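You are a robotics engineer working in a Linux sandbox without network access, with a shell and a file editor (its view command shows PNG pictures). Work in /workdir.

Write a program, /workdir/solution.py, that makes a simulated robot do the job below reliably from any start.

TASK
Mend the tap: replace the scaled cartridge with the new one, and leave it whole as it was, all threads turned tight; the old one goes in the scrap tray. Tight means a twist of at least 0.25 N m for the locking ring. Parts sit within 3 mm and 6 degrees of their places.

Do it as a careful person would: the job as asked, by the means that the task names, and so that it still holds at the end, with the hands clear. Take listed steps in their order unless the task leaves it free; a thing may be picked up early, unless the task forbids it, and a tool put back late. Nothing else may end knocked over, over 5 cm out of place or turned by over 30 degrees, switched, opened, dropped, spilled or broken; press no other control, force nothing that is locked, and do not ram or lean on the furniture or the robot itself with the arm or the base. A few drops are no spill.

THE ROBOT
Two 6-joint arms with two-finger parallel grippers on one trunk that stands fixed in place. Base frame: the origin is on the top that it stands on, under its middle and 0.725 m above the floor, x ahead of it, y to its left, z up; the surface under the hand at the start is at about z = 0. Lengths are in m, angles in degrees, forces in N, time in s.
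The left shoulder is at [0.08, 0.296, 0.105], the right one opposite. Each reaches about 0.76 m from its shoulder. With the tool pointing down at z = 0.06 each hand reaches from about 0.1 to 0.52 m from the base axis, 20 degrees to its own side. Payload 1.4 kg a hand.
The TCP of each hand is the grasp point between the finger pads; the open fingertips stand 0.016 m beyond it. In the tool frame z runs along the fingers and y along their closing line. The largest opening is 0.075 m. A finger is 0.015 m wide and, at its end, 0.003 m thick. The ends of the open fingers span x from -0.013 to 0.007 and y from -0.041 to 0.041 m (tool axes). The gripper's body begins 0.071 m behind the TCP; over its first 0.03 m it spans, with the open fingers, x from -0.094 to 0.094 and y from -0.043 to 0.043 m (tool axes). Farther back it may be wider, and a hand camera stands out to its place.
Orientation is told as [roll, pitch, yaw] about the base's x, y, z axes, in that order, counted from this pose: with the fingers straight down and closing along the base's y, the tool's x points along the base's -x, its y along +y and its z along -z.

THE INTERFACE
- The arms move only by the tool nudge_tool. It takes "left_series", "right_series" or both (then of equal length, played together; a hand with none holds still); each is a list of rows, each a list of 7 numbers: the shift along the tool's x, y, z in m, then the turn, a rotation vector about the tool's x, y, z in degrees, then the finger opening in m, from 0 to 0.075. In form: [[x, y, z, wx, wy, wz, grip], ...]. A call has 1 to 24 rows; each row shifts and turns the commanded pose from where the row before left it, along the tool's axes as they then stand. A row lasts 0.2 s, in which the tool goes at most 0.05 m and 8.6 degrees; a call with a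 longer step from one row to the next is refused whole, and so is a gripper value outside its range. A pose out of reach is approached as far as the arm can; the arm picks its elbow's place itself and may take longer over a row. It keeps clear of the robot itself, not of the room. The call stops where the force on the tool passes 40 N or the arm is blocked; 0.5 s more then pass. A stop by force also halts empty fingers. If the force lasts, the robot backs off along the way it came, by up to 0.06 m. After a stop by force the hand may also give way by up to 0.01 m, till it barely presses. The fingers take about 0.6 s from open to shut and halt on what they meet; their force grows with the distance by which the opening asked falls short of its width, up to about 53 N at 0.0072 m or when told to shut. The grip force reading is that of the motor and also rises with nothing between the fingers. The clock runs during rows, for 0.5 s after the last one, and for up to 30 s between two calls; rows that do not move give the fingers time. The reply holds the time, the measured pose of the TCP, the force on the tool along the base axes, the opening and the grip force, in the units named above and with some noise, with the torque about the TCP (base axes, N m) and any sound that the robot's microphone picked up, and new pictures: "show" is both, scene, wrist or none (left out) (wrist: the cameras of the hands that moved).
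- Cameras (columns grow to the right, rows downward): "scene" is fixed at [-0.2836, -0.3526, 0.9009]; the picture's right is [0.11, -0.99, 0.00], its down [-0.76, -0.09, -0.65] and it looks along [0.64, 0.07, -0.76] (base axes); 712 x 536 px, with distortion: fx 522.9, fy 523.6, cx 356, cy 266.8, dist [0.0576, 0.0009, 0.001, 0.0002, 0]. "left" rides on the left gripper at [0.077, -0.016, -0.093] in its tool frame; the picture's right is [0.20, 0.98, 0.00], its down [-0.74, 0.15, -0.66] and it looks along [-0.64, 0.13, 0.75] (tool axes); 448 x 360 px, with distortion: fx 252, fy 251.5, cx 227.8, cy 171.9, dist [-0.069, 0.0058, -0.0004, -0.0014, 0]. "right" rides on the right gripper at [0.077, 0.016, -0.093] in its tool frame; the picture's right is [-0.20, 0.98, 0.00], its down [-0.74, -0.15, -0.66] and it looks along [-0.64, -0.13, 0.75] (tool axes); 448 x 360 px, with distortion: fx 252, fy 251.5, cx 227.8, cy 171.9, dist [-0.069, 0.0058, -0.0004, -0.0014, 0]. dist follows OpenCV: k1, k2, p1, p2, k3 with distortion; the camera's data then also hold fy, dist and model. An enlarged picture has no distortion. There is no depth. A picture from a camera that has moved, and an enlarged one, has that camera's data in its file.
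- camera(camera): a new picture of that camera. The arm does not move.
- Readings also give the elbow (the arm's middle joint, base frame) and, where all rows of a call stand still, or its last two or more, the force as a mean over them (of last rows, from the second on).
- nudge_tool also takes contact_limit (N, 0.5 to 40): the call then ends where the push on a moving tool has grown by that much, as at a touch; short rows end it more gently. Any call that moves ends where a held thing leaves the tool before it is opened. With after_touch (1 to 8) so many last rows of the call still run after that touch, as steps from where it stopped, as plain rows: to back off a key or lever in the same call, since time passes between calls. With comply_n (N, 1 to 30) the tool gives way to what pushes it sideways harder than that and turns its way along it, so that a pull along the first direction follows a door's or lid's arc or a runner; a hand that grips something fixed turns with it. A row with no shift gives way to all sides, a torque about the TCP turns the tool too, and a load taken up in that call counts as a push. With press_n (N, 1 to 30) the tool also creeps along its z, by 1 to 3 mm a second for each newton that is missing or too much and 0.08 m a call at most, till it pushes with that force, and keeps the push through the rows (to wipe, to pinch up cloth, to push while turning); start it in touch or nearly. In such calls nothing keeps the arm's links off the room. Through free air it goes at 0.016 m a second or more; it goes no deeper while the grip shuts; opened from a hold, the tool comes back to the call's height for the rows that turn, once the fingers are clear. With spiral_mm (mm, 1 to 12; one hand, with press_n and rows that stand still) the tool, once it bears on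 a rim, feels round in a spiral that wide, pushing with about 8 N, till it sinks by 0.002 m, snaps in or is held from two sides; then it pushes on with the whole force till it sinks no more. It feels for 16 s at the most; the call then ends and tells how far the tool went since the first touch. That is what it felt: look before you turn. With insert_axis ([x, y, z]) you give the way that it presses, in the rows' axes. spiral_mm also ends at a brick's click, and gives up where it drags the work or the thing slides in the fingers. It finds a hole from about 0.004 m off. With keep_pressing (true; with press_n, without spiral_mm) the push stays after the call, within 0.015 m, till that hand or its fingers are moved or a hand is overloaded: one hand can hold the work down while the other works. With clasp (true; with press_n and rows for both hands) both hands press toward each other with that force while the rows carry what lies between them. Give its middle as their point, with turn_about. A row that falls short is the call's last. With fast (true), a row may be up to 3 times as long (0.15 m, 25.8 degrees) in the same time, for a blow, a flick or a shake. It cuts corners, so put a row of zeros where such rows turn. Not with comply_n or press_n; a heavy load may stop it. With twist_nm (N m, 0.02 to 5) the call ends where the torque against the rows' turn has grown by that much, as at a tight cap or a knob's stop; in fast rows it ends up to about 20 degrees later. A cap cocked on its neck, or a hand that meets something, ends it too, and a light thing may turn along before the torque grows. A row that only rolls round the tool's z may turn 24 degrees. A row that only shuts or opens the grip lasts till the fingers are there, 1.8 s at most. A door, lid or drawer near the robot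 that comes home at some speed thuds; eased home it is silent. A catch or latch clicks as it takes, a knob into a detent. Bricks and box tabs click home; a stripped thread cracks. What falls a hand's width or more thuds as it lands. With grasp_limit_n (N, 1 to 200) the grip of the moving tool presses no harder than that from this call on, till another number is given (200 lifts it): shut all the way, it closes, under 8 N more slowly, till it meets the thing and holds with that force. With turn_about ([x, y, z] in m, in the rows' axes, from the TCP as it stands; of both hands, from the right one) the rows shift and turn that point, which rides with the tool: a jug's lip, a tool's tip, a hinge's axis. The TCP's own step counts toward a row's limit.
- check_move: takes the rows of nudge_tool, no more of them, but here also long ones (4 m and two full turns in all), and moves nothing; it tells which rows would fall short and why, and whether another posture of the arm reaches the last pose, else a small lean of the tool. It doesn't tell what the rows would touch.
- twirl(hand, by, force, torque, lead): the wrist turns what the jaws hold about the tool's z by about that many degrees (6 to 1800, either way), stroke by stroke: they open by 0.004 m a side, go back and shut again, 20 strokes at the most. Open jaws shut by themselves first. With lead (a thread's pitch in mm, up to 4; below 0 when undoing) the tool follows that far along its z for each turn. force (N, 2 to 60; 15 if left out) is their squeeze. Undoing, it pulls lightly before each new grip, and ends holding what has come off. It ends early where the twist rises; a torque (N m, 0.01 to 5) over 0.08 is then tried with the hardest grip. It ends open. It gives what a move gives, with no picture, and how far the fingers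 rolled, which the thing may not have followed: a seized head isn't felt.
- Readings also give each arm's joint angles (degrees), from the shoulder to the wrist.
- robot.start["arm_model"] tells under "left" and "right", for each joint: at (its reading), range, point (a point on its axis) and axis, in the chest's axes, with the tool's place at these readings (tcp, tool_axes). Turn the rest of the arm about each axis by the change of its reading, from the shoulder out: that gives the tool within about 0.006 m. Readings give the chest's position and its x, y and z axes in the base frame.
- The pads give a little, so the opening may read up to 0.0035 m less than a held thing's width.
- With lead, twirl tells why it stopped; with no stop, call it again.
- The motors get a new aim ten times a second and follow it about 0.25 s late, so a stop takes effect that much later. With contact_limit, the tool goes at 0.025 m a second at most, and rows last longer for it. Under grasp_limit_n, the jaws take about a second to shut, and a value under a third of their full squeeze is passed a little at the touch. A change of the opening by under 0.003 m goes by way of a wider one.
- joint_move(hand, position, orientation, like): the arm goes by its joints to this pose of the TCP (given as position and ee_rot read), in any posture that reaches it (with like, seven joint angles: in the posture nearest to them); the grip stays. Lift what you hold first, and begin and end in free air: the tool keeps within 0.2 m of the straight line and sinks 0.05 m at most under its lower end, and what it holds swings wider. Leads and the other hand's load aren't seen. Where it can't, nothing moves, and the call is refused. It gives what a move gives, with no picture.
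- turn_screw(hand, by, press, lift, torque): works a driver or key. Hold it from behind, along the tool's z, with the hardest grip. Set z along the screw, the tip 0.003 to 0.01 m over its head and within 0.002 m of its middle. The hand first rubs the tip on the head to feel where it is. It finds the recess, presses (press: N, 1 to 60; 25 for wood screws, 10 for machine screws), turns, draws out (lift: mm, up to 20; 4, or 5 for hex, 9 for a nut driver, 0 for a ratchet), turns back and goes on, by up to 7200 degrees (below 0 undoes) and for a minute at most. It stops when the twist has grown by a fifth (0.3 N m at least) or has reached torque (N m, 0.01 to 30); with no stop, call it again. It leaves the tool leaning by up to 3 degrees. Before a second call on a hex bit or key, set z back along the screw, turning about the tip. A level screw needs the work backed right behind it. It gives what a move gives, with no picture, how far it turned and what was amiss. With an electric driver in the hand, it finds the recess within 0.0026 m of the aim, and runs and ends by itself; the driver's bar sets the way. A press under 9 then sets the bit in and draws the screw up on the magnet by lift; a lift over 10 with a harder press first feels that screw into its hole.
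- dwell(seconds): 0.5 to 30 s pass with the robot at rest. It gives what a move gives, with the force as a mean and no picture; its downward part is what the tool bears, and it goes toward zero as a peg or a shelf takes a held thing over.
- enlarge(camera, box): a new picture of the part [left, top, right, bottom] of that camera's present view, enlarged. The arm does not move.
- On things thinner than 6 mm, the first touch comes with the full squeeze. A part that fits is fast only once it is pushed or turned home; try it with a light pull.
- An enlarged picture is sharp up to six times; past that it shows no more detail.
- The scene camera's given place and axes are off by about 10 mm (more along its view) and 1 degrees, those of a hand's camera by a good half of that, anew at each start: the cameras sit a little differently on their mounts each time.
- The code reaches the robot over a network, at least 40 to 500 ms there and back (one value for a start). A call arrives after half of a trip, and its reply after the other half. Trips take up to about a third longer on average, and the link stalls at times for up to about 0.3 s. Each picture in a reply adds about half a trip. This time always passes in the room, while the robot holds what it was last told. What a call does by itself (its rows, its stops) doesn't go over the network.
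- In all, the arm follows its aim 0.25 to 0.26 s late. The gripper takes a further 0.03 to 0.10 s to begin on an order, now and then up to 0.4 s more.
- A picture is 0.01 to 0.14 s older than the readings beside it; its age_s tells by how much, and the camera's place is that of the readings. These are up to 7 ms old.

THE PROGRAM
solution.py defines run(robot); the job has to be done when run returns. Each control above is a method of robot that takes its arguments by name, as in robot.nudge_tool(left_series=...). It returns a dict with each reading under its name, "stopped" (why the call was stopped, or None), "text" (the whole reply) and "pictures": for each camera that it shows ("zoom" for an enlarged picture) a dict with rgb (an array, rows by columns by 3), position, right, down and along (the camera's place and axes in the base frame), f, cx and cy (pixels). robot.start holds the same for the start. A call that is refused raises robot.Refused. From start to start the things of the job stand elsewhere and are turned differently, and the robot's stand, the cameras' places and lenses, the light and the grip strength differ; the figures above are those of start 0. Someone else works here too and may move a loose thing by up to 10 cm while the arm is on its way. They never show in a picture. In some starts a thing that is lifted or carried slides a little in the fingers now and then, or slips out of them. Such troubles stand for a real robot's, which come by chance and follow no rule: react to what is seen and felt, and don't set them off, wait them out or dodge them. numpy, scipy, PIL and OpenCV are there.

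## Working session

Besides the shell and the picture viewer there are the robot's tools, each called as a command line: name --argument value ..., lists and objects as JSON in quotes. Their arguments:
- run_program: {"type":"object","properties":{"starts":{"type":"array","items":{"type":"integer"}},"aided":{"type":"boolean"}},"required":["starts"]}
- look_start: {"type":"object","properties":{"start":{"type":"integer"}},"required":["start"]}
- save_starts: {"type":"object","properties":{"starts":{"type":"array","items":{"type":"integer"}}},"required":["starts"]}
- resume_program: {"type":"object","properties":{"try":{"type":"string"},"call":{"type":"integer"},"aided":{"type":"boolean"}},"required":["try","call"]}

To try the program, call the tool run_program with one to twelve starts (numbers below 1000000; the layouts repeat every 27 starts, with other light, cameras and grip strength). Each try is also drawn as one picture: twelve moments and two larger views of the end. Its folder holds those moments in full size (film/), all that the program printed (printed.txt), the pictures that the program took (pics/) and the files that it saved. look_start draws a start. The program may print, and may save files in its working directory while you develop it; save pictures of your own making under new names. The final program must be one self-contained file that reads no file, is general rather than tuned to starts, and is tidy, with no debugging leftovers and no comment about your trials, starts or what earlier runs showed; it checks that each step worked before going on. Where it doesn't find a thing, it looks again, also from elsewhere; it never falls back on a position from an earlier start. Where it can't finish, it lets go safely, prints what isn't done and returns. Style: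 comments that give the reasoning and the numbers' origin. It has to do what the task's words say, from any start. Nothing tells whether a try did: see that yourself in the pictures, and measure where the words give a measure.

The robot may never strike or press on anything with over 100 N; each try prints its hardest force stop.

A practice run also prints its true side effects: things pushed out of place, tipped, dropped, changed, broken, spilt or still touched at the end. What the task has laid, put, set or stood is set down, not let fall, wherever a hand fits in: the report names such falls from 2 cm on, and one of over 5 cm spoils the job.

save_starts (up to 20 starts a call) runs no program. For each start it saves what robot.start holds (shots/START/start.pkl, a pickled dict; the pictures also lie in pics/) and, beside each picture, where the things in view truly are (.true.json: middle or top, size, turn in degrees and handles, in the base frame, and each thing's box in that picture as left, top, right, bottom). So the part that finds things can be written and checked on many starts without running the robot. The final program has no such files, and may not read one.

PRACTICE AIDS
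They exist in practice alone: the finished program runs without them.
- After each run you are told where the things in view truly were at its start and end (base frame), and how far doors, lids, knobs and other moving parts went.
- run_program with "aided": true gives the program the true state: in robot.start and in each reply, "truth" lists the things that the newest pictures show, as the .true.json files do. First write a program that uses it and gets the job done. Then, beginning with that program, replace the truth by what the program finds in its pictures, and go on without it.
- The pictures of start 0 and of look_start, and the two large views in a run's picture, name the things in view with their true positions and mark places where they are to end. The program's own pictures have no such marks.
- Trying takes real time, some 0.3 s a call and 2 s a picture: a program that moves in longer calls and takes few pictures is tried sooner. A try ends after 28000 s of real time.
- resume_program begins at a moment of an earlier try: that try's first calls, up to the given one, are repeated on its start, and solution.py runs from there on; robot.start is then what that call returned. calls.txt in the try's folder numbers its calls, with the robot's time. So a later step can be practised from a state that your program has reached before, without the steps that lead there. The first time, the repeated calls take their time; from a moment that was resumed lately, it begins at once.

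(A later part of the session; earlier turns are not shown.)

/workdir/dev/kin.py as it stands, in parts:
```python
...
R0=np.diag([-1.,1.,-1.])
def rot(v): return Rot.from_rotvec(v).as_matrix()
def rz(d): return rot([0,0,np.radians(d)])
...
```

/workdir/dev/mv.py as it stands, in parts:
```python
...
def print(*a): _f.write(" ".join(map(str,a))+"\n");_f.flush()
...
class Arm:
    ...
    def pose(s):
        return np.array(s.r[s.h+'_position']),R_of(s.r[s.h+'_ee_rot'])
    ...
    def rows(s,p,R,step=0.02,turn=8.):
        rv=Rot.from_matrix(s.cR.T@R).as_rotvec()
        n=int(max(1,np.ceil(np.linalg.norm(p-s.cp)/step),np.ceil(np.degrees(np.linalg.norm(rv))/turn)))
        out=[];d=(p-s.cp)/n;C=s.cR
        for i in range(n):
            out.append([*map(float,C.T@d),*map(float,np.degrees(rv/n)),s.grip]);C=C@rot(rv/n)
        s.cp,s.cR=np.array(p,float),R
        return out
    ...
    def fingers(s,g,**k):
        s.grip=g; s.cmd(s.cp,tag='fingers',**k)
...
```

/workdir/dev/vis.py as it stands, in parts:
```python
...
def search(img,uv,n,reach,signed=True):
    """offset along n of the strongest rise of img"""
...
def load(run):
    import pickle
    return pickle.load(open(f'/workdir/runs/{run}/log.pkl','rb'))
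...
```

```bash
cd /workdir; diff <(cut -c1-38 runs/011_start11/log.txt) <(cut -c1-38 runs/011_start16/log.txt) | wc -l; cut -c1-40 runs/011_start11/log.txt | pr -3 -t -w 130 -l 44; cut -c36- runs/011_start11/log.txt | sed 's/[0-9]//g' | sort | uniq -c | sort -rn | head -8 | cut -c1-150
```

```text
100
0.035 0 -100   30 ###................ (r   0.035 0  100	  30 ###................ (r   0.16 10	60   30 #.................. (r
0.035 0 -100   40 ###................ (r   0.035 0  100	  40 ###................ (r   0.16 10	60   40 #.................. (r
0.035 0 -100   50 ###................ (r   0.035 0  100	  50 ####............... (r   0.16 10	60   50 #.................. (r
0.035 0 -100   60 ####............... (r   0.035 0  100	  60 #####.............. (r   0.16 10	60   60 #.................. (r
0.035 0 -100   70 #####.............. (r   0.035 0  100	  70 #####.............. (r   0.16 10	60   70 #.................. (r
0.035 0 -100   80 #####.............. (r   0.035 0  100	  80 ################### (r   0.16 10	60   80 #.................. (r
0.035 0 -100   90 #######.########### (r   0.035 0  100	  90 ################### (r   0.16 10	60   90 #.........######### (r
0.035 0 -100  100 ################### (r   0.035 0  100	 100 ################### (r   0.16 10	60  100 #......############ (r
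0.035 0 -100  110 ################### (r   0.035 0  100	 110 ################### (r   0.16 10	60  110 #.......########### (r
0.035 0 -100  120 ################### (r   0.035 0  100	 120 ################### (r   0.16 10	60  120 #.........######### (r
0.035 0 -100  130 ################### (r   0.035 0  100	 130 ################### (r   0.16 10	60  130 #...............##. (r
0.035 0	 -60   30 ##................. (r   0.16 10 -100	  30 ##................. (r   0.16 10  100   30 ##................. (r
0.035 0	 -60   40 ##................. (r   0.16 10 -100	  40 ##................. (r   0.16 10  100   40 ##................. (r
0.035 0	 -60   50 ##................. (r   0.16 10 -100	  50 ##................. (r   0.16 10  100   50 ##................. (r
0.035 0	 -60   60 ##................. (r   0.16 10 -100	  60 ##................. (r   0.16 10  100   60 ##................. (r
0.035 0	 -60   70 ###................ (r   0.16 10 -100	  70 ##................. (r   0.16 10  100   70 ##................. (r
0.035 0	 -60   80 ####............... (r   0.16 10 -100	  80 ##................. (r   0.16 10  100   80 ##................. (r
0.035 0	 -60   90 #####...########### (r   0.16 10 -100	  90 ##................. (r   0.16 10  100   90 ##.......########## (r
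0.035 0	 -60  100 ######.############ (r   0.16 10 -100	 100 ##........######### (r   0.16 10  100  100 ##.......########## (r
0.035 0	 -60  110 ################### (r   0.16 10 -100	 110 ##.......########## (r   0.16 10  100  110 ##.......########## (r
0.035 0	 -60  120 ################### (r   0.16 10 -100	 120 ##.......########## (r   0.16 10  100  120 ##...........###### (r
0.035 0	 -60  130 ################### (r   0.16 10 -100	 130 ##.......########## (r   0.16 10  100  130 ##..........####### (r
0.035 0	   0   30 ####............... (r   0.16 10  -60	  30 #.................. (r   0.035 25	  0   30 ########........... (
0.035 0	   0   40 #####.............. (r   0.16 10  -60	  40 #.................. (r   0.035 25	  0   40 #########.......... (
0.035 0	   0   50 #####.............. (r   0.16 10  -60	  50 #.................. (r   0.035 25	  0   50 ###########........ (
0.035 0	   0   60 #####.............. (r   0.16 10  -60	  60 #.................. (r   0.035 25	  0   60 ##############..... (
0.035 0	   0   70 #####.............. (r   0.16 10  -60	  70 #.................. (r   0.035 25	  0   70 ################### (
0.035 0	   0   80 ######............# (r   0.16 10  -60	  80 #.................. (r   0.035 25	  0   80 ################### (
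0.035 0	   0   90 ################### (r   0.16 10  -60	  90 #.................. (r   0.035 25	  0   90 ################### (
0.035 0	   0  100 ################### (r   0.16 10  -60	 100 #........########## (r   0.035 25	  0  100 ################### (
0.035 0	   0  110 ################### (r   0.16 10  -60	 110 #.......########### (r   0.035 25	  0  110 ################### (
0.035 0	   0  120 ################### (r   0.16 10  -60	 120 #......############ (r   0.035 25	  0  120 ################### (
0.035 0	   0  130 ################### (r   0.16 10  -60	 130 #.......########### (r   0.035 25	  0  130 ################### (
0.035 0	  60   30 ##................. (r   0.16 10    0	  30 #.................# (r   0.035 -20	   0   30 ##............#####
0.035 0	  60   40 ###................ (r   0.16 10    0	  40 #.................# (r   0.035 -20	   0   40 ##............#####
0.035 0	  60   50 ###................ (r   0.16 10    0	  50 #.................# (r   0.035 -20	   0   50 ##............#####
0.035 0	  60   60 ####............... (r   0.16 10    0	  60 #.................# (r   0.035 -20	   0   60 ##............#####
0.035 0	  60   70 ####............... (r   0.16 10    0	  70 #.................# (r   0.035 -20	   0   70 ##............#####
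0.035 0	  60   80 #####...########### (r   0.16 10    0	  80 #.................# (r   0.035 -20	   0   80 ##............#####
0.035 0	  60   90 ################### (r   0.16 10    0	  90 #.................# (r   0.035 -20	   0   90 ##..###############
0.035 0	  60  100 ################### (r   0.16 10    0	 100 #......############ (r   0.035 -20	   0  100 ###################
0.035 0	  60  110 ################### (r   0.16 10    0	 110 #......############ (r   0.035 -20	   0  110 ###################
0.035 0	  60  120 ################### (r   0.16 10    0	 120 #......############ (r   0.035 -20	   0  120 ###################
0.035 0	  60  130 ################### (r   0.16 10    0	 130 #............###### (r   0.035 -20	   0  130 ###################
     26 .. (row : joint  at its end ( is at the shoulder); short by . m and . degrees; anoth
     19 .. (row : the arm would meet the robot's body; short by . m and . degrees; another pos
     15 ## (row : the arm would meet the robot's body; short by . m and . degrees; no clear p
     12 ## (row : joint  at its end ( is at the shoulder); short by . m and . degrees; no cl
     10 #### (row : the arm would meet the robot's body; short by . m and . degrees; no clear po
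     10 ## (row : the arm would meet the robot's body; short by . m and . degrees; another po
      9 ## (row : joint  at its end ( is at the shoulder); short by . m and . degrees; anoth
      6 .. (row : the arm would meet the robot's body; short by . m and . degrees; another po
```

```bash
cd /workdir; sed 's/(.*//' runs/011_start16/log.txt | pr -3 -t -w 130 -l 44 | expand | head -24; python3 - <<'E'
import pickle
for i in (3,11,12,16,0,10):
    s=pickle.load(open(f'/workdir/shots/{i}/start.pkl','rb'));print(i,s['chest position'],s['chest axes'],s['arm_model']['right']['point'][0])
E
```

```text
0.035 0 -100   30 ###................      0.035 0  100   30 ###................      0.16 10   60   30 #..................
0.035 0 -100   40 ###................      0.035 0  100   40 ###................      0.16 10   60   40 #..................
0.035 0 -100   50 ###................      0.035 0  100   50 ####...............      0.16 10   60   50 #..................
0.035 0 -100   60 ####...............      0.035 0  100   60 #####..............      0.16 10   60   60 ##.................
0.035 0 -100   70 #####..............      0.035 0  100   70 ######.............      0.16 10   60   70 #..................
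0.035 0 -100   80 ######.............      0.035 0  100   80 ###################      0.16 10   60   80 #..................
0.035 0 -100   90 #######.###########      0.035 0  100   90 ###################      0.16 10   60   90 #.........#########
0.035 0 -100  100 ###################      0.035 0  100  100 ###################      0.16 10   60  100 #......############
0.035 0 -100  110 ###################      0.035 0  100  110 ###################      0.16 10   60  110 ##......###########
0.035 0 -100  120 ###################      0.035 0  100  120 ###################      0.16 10   60  120 ##........#########
0.035 0 -100  130 ###################      0.035 0  100  130 ###################      0.16 10   60  130 ##..............###
0.035 0  -60   30 ##.................      0.16 10 -100   30 ###................      0.16 10  100   30 ###................
0.035 0  -60   40 ##.................      0.16 10 -100   40 ###................      0.16 10  100   40 ###................
0.035 0  -60   50 ##.................      0.16 10 -100   50 ###................      0.16 10  100   50 ###................
0.035 0  -60   60 ##.................      0.16 10 -100   60 ###................      0.16 10  100   60 ###................
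0.035 0  -60   70 ###................      0.16 10 -100   70 ###................      0.16 10  100   70 ###................
0.035 0  -60   80 ####...............      0.16 10 -100   80 ###................      0.16 10  100   80 ###................
0.035 0  -60   90 #####...###########      0.16 10 -100   90 ###................      0.16 10  100   90 ###......##########
0.035 0  -60  100 ######.############      0.16 10 -100  100 ###.......#########      0.16 10  100  100 ###......##########
0.035 0  -60  110 ###################      0.16 10 -100  110 ###......##########      0.16 10  100  110 ###......##########
0.035 0  -60  120 ###################      0.16 10 -100  120 ###......##########      0.16 10  100  120 ###..........######
0.035 0  -60  130 ###################      0.16 10 -100  130 ###......##########      0.16 10  100  130 ###.........#######
0.035 0    0   30 ####...............      0.16 10  -60   30 #..................      0.035 25    0   30 ########...........
0.035 0    0   40 ####...............      0.16 10  -60   40 #..................      0.035 25    0   40 #########..........
3 [0.0001, -0.0, 0.1049] [[1.0, 0.0, 0.0], [0.0, 1.0, 0.0], [0.0, 0.0, 1.0]] [0.06, -0.3, -0.0409]
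11 [-0.0001, -0.0001, 0.105] [[1.0, 0.0, 0.0], [0.0, 1.0, 0.0], [0.0, 0.0, 1.0]] [0.06, -0.3, -0.0409]
12 [-0.0, 0.0001, 0.1051] [[1.0, 0.0, 0.0], [0.0, 1.0, 0.0], [0.0, 0.0, 1.0]] [0.06, -0.3, -0.0409]
16 [0.0001, 0.0001, 0.1049] [[1.0, 0.0, 0.0], [0.0, 1.0, 0.0], [0.0, 0.0, 1.0]] [0.06, -0.3, -0.0409]
0 [0.0, 0.0001, 0.105] [[1.0, 0.0, 0.0], [0.0, 1.0, 0.0], [0.0, 0.0, 1.0]] [0.06, -0.3, -0.0409]
10 [0.0001, 0.0002, 0.105] [[1.0, 0.0, 0.0], [0.0, 1.0, 0.0], [0.0, 0.0, 1.0]] [0.06, -0.3, -0.0409]
```

View /workdir/shots/11/pics/000_scene.png

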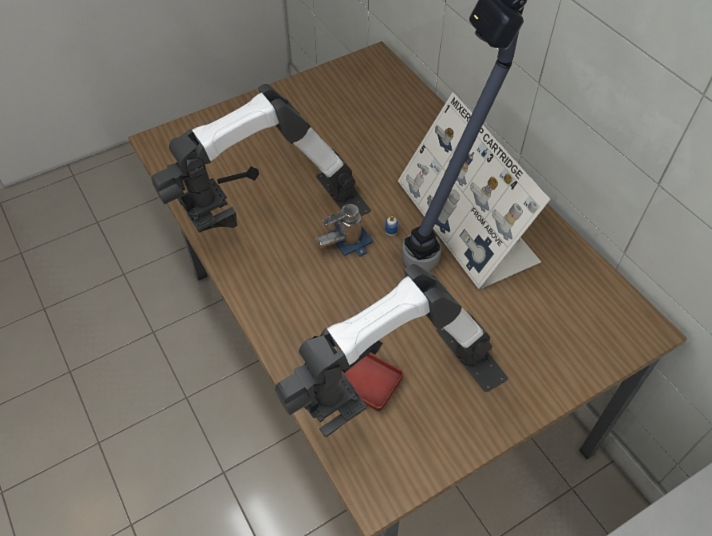

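```bash
cd /workdir; cat > dev/e8.py <<'E'
import re
def run(robot):
    st=robot.start;T=st['truth'];T=T if isinstance(T,list) else T['things']
    P=[np.array(t['centre']) for t in T if t['name']=='new cartridge'][0]
    for h in ('right','left') if P[1]>0 else ('right',):
      a=Arm(robot,h);base=np.array([.06,-.3 if h=='right' else .3,0]);az=np.degrees(np.arctan2(*(P-base)[1::-1]))
      for z in (.039,.052,.068):
       for pitch,side in ((0,0),(-15,0),(15,0),(0,15),(0,-15)):
        line=''
        for yaw in range(-105,106,15):
            cp,cR=a.pose();rows=[]
            def row(p,R):
                nonlocal cp,cR
                rows.append([*map(float,cR.T@(p-cp)),*map(float,Rot.from_matrix(cR.T@R).as_rotvec(degrees=True)),.05]);cp,cR=p,R
            Q=rot([0,-np.radians(10),0])@rz(yaw)@R0
            row(base+[.2,0,.16],Q);row(base+rz(az)@[.2,0,.16],rz(az)@Q);row(np.array([*P[:2],.13]),rz(az)@Q)
            row(np.array([*P[:2],z]),rz(az)@rot([0,-np.radians(pitch),0])@rot([np.radians(side),0,0])@rz(yaw)@R0)
            t=robot.check_move(**{h+'_series':rows})['text']
            m=re.search(r'row ([\d, ]+)\(',t);bad=[int(x) for x in m[1].split(',')] if m else []
            line+=' '+(''.join(map(str,bad))+('b' if 'body' in t else 'j') if bad else '.').rjust(4)
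        print(h[0],z,f'{pitch:3d} {side:3d}',line)
E
cat dev/kin.py dev/mv.py dev/e8.py > solution.py
```

```text
(no output)
```

run_program --starts '[11,16,21]' --aided true

```text
start 11: the program ran to its end; ended at 39 s after 225 calls; force stops 0; side effects: none; picture: runs/012_start11/film.png
truly, at the start (base frame, m): new cartridge middle [0.019, -0.114, 0.033], turned 5.0 degrees; cover dome middle [0.125, -0.15, 0.07], turned 90.0 degrees; tap handle middle [0.153, -0.15, 0.103], turned 90.0 degrees; scrap tray top [0.308, 0.235, 0.004], turned 117.0 degrees; scrap tray middle [0.308, 0.235, 0.011], turned 117.0 degrees
truly, at the end (base frame, m): new cartridge middle [0.019, -0.114, 0.033], turned 5.0 degrees; cover dome middle [0.125, -0.15, 0.07], turned 90.0 degrees; tap handle middle [0.153, -0.15, 0.103], turned 90.0 degrees; scrap tray top [0.308, 0.235, 0.004], turned 117.0 degrees; scrap tray middle [0.308, 0.235, 0.011], turned 117.0 degrees

start 16: the program ran to its end; ended at 34 s after 450 calls; force stops 0; side effects: none; picture: runs/012_start16/film.png
truly, at the start (base frame, m): new cartridge middle [0.092, 0.04, 0.033], turned 117.0 degrees; cover dome middle [0.23, -0.194, 0.07], turned -45.0 degrees; tap handle middle [0.21, -0.214, 0.103], turned -45.0 degrees; scrap tray top [0.372, -0.45, 0.004], turned -74.0 degrees; scrap tray middle [0.372, -0.45, 0.011], turned -74.0 degrees; leaflet middle [0.372, 0.071, 0.133], turned -42.0 degrees
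truly, at the end (base frame, m): new cartridge middle [0.092, 0.04, 0.033], turned 117.0 degrees; cover dome middle [0.23, -0.194, 0.07], turned -45.0 degrees; tap handle middle [0.21, -0.214, 0.103], turned -45.0 degrees; scrap tray top [0.372, -0.45, 0.004], turned -74.0 degrees; scrap tray middle [0.372, -0.45, 0.011], turned -74.0 degrees; leaflet middle [0.372, 0.071, 0.133], turned -42.0 degrees

start 21: the program ran to its end; ended at 26 s after 225 calls; force stops 0; side effects: none; picture: runs/012_start21/film.png
truly, at the start (base frame, m): new cartridge middle [0.083, -0.108, 0.033], turned 66.0 degrees; cover dome middle [0.23, -0.124, 0.07], turned -45.0 degrees; tap handle middle [0.21, -0.144, 0.103], turned -45.0 degrees; scrap tray top [0.282, -0.492, 0.004], turned -22.0 degrees; scrap tray middle [0.282, -0.492, 0.011], turned -22.0 degrees; leaflet middle [0.505, 0.116, 0.133], turned -39.0 degrees
truly, at the end (base frame, m): new cartridge middle [0.083, -0.108, 0.033], turned 66.0 degrees; cover dome middle [0.23, -0.124, 0.07], turned -45.0 degrees; tap handle middle [0.21, -0.144, 0.103], turned -45.0 degrees; scrap tray top [0.282, -0.492, 0.004], turned -22.0 degrees; scrap tray middle [0.282, -0.492, 0.011], turned -22.0 degrees; leaflet middle [0.505, 0.116, 0.133], turned -39.0 degrees
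```

```bash
cd /workdir; for i in 11 16 21; do echo $i; cat runs/012_start$i/log.txt; done
```

```text
11
r 0.039   0   0     .    .    .    .   4b   4b   4b   4b   4b   4b   4b   4b   4b    .    .
r 0.039 -15   0     .    .   4b   4b   4b   4b   4b   4b   4b   4b   4b   4b   4b   4b   4b
r 0.039  15   0     .    .    .    .    .    .    .    .    .    .    .    .    .    .    .
r 0.039   0  15     .    .    .    .   4b   4b   4b    .   4b   4b   4b   4b    .    .    .
r 0.039   0 -15     .    .    .   4b   4b   4b   4b   4b   4b   4b   4b    .    .    .    .
r 0.052   0   0     .    .    .    .   4b   4b   4b   4b   4b   4b   4b   4b   4b    .    .
r 0.052 -15   0     .    .    .   4b   4b   4b   4b   4b   4b   4b   4b   4b   4b   4b   4b
r 0.052  15   0     .    .    .    .    .    .    .    .    .    .    .    .    .    .    .
r 0.052   0  15     .    .    .    .   4b   4b   4b    .    .   4b   4b   4b    .    .    .
r 0.052   0 -15     .    .    .   4b   4b   4b   4b   4b   4b   4b   4b    .    .    .    .
r 0.068   0   0     .    .    .    .    .   4b   4b   4b   4b   4b   4b   4b   4b    .    .
r 0.068 -15   0     .    .    .   4b   4b   4b   4b   4b   4b   4b   4b   4b   4b   4b   4b
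r 0.068  15   0     .    .    .    .    .    .    .    .    .    .    .    .    .    .    .
r 0.068   0  15     .    .    .    .    .   4b   4b    .    .   4b   4b    .    .    .    .
r 0.068   0 -15     .    .    .   4b   4b   4b   4b   4b   4b   4b   4b    .    .    .    .
16
r 0.039   0   0     .    .    .   4b   4b    .    .    .    .    .  34b  34b  34b   4b  34b
r 0.039 -15   0     .    .    .    .    .    .    .    .    .    .  34b  34b  34b   4b  34b
r 0.039  15   0     .    .   4b   4b    .    .    .    .   4b   4b  34b  34b  34b   4b  34b
r 0.039   0  15     .    .    .    .    .    .    .    .    .    .  34b  34b  34b   4b  34b
r 0.039   0 -15     .    .    .   4b   4b   4b    .    .   4b   4b  34b  34b  34b   4b  34b
r 0.052   0   0     .    .    .   4b    .    .    .    .    .    .  34b  34b  34b   4b  34b
r 0.052 -15   0     .    .    .    .    .    .    .    .    .    .  34b  34b  34b   4b  34b
r 0.052  15   0     .    .   4b   4b    .    .    .    .    .    .  34b  34b  34b   4b  34b
r 0.052   0  15     .    .    .    .    .    .    .    .    .    .  34b  34b  34b    .  34b
r 0.052   0 -15     .    .    .   4b   4b   4b    .    .   4b   4b  34b  34b  34b   4b  34b
r 0.068   0   0     .    .    .    .    .    .    .    .    .    .  34b  34b  34b   4b  34b
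r 0.068 -15   0     .    .    .    .    .    .    .    .    .    .  34b  34b  34b   4b  34b
r 0.068  15   0     .    .   4b   4b    .    .    .    .    .    .  34b  34b  34b   4b  34b
r 0.068   0  15     .    .    .    .    .    .    .    .    .    .  34b  34b  34b    .  34b
r 0.068   0 -15     .    .    .   4b   4b   4b    .    .    .    .  34b  34b  34b   4b  34b
l 0.039   0   0    4b   4b   4b   4b   4b   4b   4b    .    .    .    .    .    .   4b    .
l 0.039 -15   0    4b   4b   4b   4b   4b   4b   4b   4b    .    .    .    .   4b   4b    .
l 0.039  15   0    4b   4b    .   4b   4b   4b   4b    .    .    .    .    .    .    .    .
l 0.039   0  15    4b   4b   4b   4b   4b   4b   4b   4b   4b   4b    .    .    .   4b   4b
l 0.039   0 -15    4b    .    .    .   4b    .    .    .    .    .    .    .    .    .    .
l 0.052   0   0    4b   4b   4b   4b   4b   4b   4b    .    .    .    .    .    .    .    .
l 0.052 -15   0    4b   4b   4b   4b   4b   4b   4b    .    .    .    .    .   4b    .    .
l 0.052  15   0    4b   4b    .   4b   4b   4b    .    .    .    .    .    .    .    .    .
l 0.052   0  15    4b   4b   4b   4b   4b   4b   4b   4b   4b   4b    .    .   4b   4b   4b
l 0.052   0 -15    4b    .    .    .   4b    .    .    .    .    .    .    .    .    .    .
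l 0.068   0   0    4b   4b   4b   4b   4b   4b    .    .    .    .    .    .    .    .    .
l 0.068 -15   0    4b   4b   4b   4b   4b   4b    .    .    .    .    .    .    .    .    .
l 0.068  15   0    4b   4b    .    .   4b   4b    .    .    .    .    .    .    .    .    .
l 0.068   0  15    4b   4b   4b   4b   4b   4b   4b    .    .    .    .    .   4b   4b   4b
l 0.068   0 -15     .    .    .    .    .    .    .    .    .    .    .    .    .    .    .
21
r 0.039   0   0     .    .    .    .    .    .    .    .   4b    .    .    .   4b    .    .
r 0.039 -15   0     .    .    .    .    .    .    .   4b   4b   4b   4b   4b   4b   4b    .
r 0.039  15   0     .    .    .    .    .    .    .    .    .    .    .    .    .    .    .
r 0.039   0  15     .    .    .    .    .    .    .    .    .    .    .    .    .    .    .
r 0.039   0 -15     .    .    .    .    .    .    .   4b   4b   4b   4b   4b   4b   4b    .
r 0.052   0   0     .    .    .    .    .    .    .    .    .    .    .    .    .    .    .
r 0.052 -15   0     .    .    .    .    .    .    .   4b   4b   4b    .    .   4b   4b    .
r 0.052  15   0     .    .    .    .    .    .    .    .    .    .    .    .    .    .    .
r 0.052   0  15     .    .    .    .    .    .    .    .    .    .    .    .    .    .    .
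r 0.052   0 -15     .    .    .    .    .    .    .   4b   4b    .   4b   4b   4b   4b    .
r 0.068   0   0     .    .    .    .    .    .    .    .    .    .    .    .    .    .    .
r 0.068 -15   0     .    .    .    .    .    .    .    .   4b    .    .    .   4b    .    .
r 0.068  15   0     .    .    .    .    .    .    .    .    .    .    .    .    .    .    .
r 0.068   0  15     .    .    .    .    .    .    .    .    .    .    .    .    .    .    .
r 0.068   0 -15     .    .    .    .    .    .    .    .   4b    .   4b   4b   4b   4b    .
```

```bash
cd /workdir
cat > dev/s1_base.py <<'E'
"""Mend a mixer tap: strip it, scrap the scaled cartridge, fit the new one and rebuild it.

The order is the leaflet's: handle, cover dome, locking ring and cartridge come off, and go
back the other way round. The arm nearest to the tap does the work; the other one only
passes on what the first cannot reach.

The arm's readings are wrong by millimetres and degrees, but they are steady. So nothing is
aimed by them alone: a hand's camera measures both the held part and its seat, and the hand
moves by the difference. Poses are 4 x 4 matrices in the base frame, lengths are in metres
and angles in degrees. The sizes of the parts were measured from enlarged pictures.
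"""
import cv2
import numpy as np
from scipy import ndimage
from scipy.spatial.transform import Rotation

MM = 0.001
UP = np.array([0.0, 0.0, 1.0])
HANGING = np.diag([-1.0, 1.0, -1.0])  # the tool's axes at roll = pitch = yaw = 0


class Trouble(Exception):
    """A step cannot be done."""


class Slipped(Trouble):
    """The part is not, or no longer, between the fingers."""


# ---------------------------------------------------------------------------- geometry

def frame(axes=np.eye(3), at=(0, 0, 0)):
    pose = np.eye(4)
    pose[:3, :3], pose[:3, 3] = axes, at
    return pose


def shift(x=0.0, y=0.0, z=0.0):
    return frame(at=(x, y, z))


def turn(x=0.0, y=0.0, z=0.0):
    """The pose of a turn by this rotation vector."""
    return frame(Rotation.from_rotvec([x, y, z], degrees=True).as_matrix())


def inverse(pose):
    return frame(pose[:3, :3].T, -pose[:3, :3].T @ pose[:3, 3])


def apply(pose, points):
    return np.asarray(points) @ pose[:3, :3].T + pose[:3, 3]


def place(pose):
    return pose[:3, 3]


def angles(pose):
    """The rotation vector of a pose."""
    return Rotation.from_matrix(pose[:3, :3]).as_rotvec(degrees=True)


def length(vector):
    return np.linalg.norm(vector, axis=-1)


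def unit(vector):
    return vector / length(vector)[..., None]


def apart(a, b):
    """The distance between points as seen from above."""
    return length(np.asarray(a)[..., :2] - np.asarray(b)[..., :2])


def heading(vector):
    return np.degrees(np.arctan2(vector[1], vector[0]))


def tilt(pose):
    return np.degrees(np.arccos(np.clip(pose[2, 2], -1, 1)))


def compass(count):
    """Level unit vectors, evenly spread."""
    angle = np.arange(count) * 2 * np.pi / count
    return np.stack([np.cos(angle), np.sin(angle), 0 * angle], 1)


def grid(centre, half, cell, z=0.0):
    """A square of points on a level plane: x grows with the row and y with the column."""
    steps = np.arange(-round(half / cell), round(half / cell) + 1) * cell
    return np.stack(np.meshgrid(centre[0] + steps, centre[1] + steps, [z], indexing="ij"), -1)[:, :, 0]


# ---------------------------------------------------------------------------- pictures

def sample(image, pixels):
    pixels = pixels.astype(np.float32)
    return cv2.remap(image, pixels[..., 0], pixels[..., 1], cv2.INTER_LINEAR, borderMode=cv2.BORDER_REPLICATE)


class View:
    """A picture with the pose and the lens of its camera."""

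    def __init__(self, picture, correction=np.eye(4), wood=None):
        self.rgb = picture["rgb"].astype(np.float32)
        self.size = np.array(self.rgb.shape[1::-1])
        self.focal = np.array([picture["f"], picture.get("fy", picture["f"])])
        self.centre = np.array([picture["cx"], picture["cy"]])
        self.dist = np.array(picture.get("dist", np.zeros(5)), float)
        axes = np.array([picture["right"], picture["down"], picture["along"]]).T
        self.pose = frame(Rotation.from_matrix(axes).as_matrix(), picture["position"]) @ correction
        self.hidden = np.zeros(self.rgb.shape[:2], np.float32)
        # Logarithms of red and blue over green do not change with brightness, and a colour
        # cast only adds to them. Taking off the table's own values removes the cast.
        red, green, blue = np.moveaxis(cv2.GaussianBlur(self.rgb, (0, 0), 0.7) + 4, -1, 0)
        tint = np.stack([np.log(red / green), np.log(blue / green)], -1)
        self.wood = self.wood_tint(tint) if wood is None else wood
        self.tint = tint - self.wood

    @staticmethod
    def wood_tint(tint):
        """Under a neutral light the table's tint is about (0.23, -0.27); casts add up to 0.12."""
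        usual = np.array([0.23, -0.27], np.float32)
        near = tint[length(tint - usual) < 0.17]
        if len(near) < 500:
            return usual
        warmth = near[:, 0] - near[:, 1]  # the floor can be in that range too, but it is paler
        return np.median(near[warmth > np.percentile(warmth, 80) - 0.1], 0)

    @property
    def eye(self):
        return place(self.pose)

    def pixels(self, points):
        local = apply(inverse(self.pose), points)
        x, y = np.moveaxis(local[..., :2] / np.maximum(local[..., 2:], 1e-3), -1, 0)
        k1, k2, p1, p2, k3 = self.dist
        r2 = np.minimum(x * x + y * y, 4)  # far outside the picture the lens model folds back
        k = 1 + r2 * (k1 + r2 * (k2 + r2 * k3))
        bent = [x * k + 2 * p1 * x * y + p2 * (r2 + 2 * x * x), y * k + p1 * (r2 + 2 * y * y) + 2 * p2 * x * y]
        return np.stack(bent, -1) * self.focal + self.centre

    def scale(self, point):
        """Pixels per metre at a point."""
        return self.focal[0] / max(apply(inverse(self.pose), point)[2], 0.02)

    def shows(self, pixels, margin=0):
        inside = np.all((pixels >= margin) & (pixels <= self.size - 1 - margin), -1)
        return inside & (sample(self.hidden, np.atleast_2d(pixels.T).T.reshape(len(pixels), -1, 2))
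                         .reshape(inside.shape) < 0.5)

    def hide(self, points):
        """Rule out what lies within the outline of these points, and a millimetre round it."""
        outline = cv2.convexHull(np.clip(self.pixels(points), -9999, 9999).round().astype(np.int32))
        cv2.fillPoly(self.hidden, [outline], 1.0)
        cv2.polylines(self.hidden, [outline], True, 1.0, int(2 * MM * self.scale(points.mean(0))) + 3)

    def colour(self, name):
        """How surely, from 0 to 1, each pixel has this colour.

        Against the table's, the tint of the plate is (-0.48, 0.53), of the new cartridge
        (-0.62, 0.64), of white or grey (-0.23, 0.27), of the tray (0.75, 0.1) and of brass
        (0, -0.6). Each ramp lies between its colour and the nearest other one.
        """
        u, v = np.moveaxis(self.tint, -1, 0)
        ramp = {"wood": lambda: (0.17 - np.hypot(u, v - 0.02)) / 0.05,
                "blue": lambda: ((v - u) / 2 - 0.38) / 0.07,
                "red": lambda: np.minimum(u - 0.3, v + 0.2) / 0.1,
                "brass": lambda: (-0.2 - v) / 0.1}[name]()
        return np.clip(ramp, 0, 1).astype(np.float32)

    def from_above(self, image, points):
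        """The values of an image at a grid of points; 0 where the picture does not show them."""
        pixels = self.pixels(points)
        return sample(image, pixels) * self.shows(pixels).reshape(pixels.shape[:2] + (1,) * (image.ndim - 2))

    def contrast(self, kind):
        """An image that rises where an edge of this kind is crossed outward."""
        red, green, blue = np.moveaxis(self.rgb, -1, 0)
        return {"blue": lambda: red - blue,
                "not blue": lambda: blue - red,
                "red": lambda: (green + blue) / 2 - red,
                "brass": lambda: blue - (red + green) / 2,
                "dark": lambda: self.rgb.mean(2),
                "bright": lambda: -self.rgb.mean(2),
                "any": lambda: self.rgb / np.float32(3 ** 0.5)}[kind]()
E
cat > /tmp/c2.py <<'E'
exec(open('/workdir/dev/s1_base.py').read())
import pickle,sys
ims=[]
for i in map(int,sys.argv[1:]):
    s=pickle.load(open(f'/workdir/shots/{i}/start.pkl','rb'))
    v=View(s['pictures']['scene'])
    m=np.stack([v.colour('blue')*255,v.colour('wood')*120+v.colour('brass')*135,v.colour('red')*255],-1)
    g=grid((.2,0),.7,.004)
    a=v.from_above(m,g)[::-1,::-1];b=v.from_above(v.rgb,g)[::-1,::-1,::-1]
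    ims.append(np.hstack([b,a])[30:290])
cv2.imwrite('/tmp/m.png',np.vstack([np.hstack(ims[i:i+3]) for i in range(0,len(ims),3)]))
E
python3 /tmp/c2.py 0 2 3 4 5 6 10 11 12 14 16 17 18 21 22 23 24 26
```

```text
[ WARN:0@4.635] global loadsave.cpp:1063 imwrite_ Unsupported depth image for selected encoder is fallbacked to CV_8U.
```

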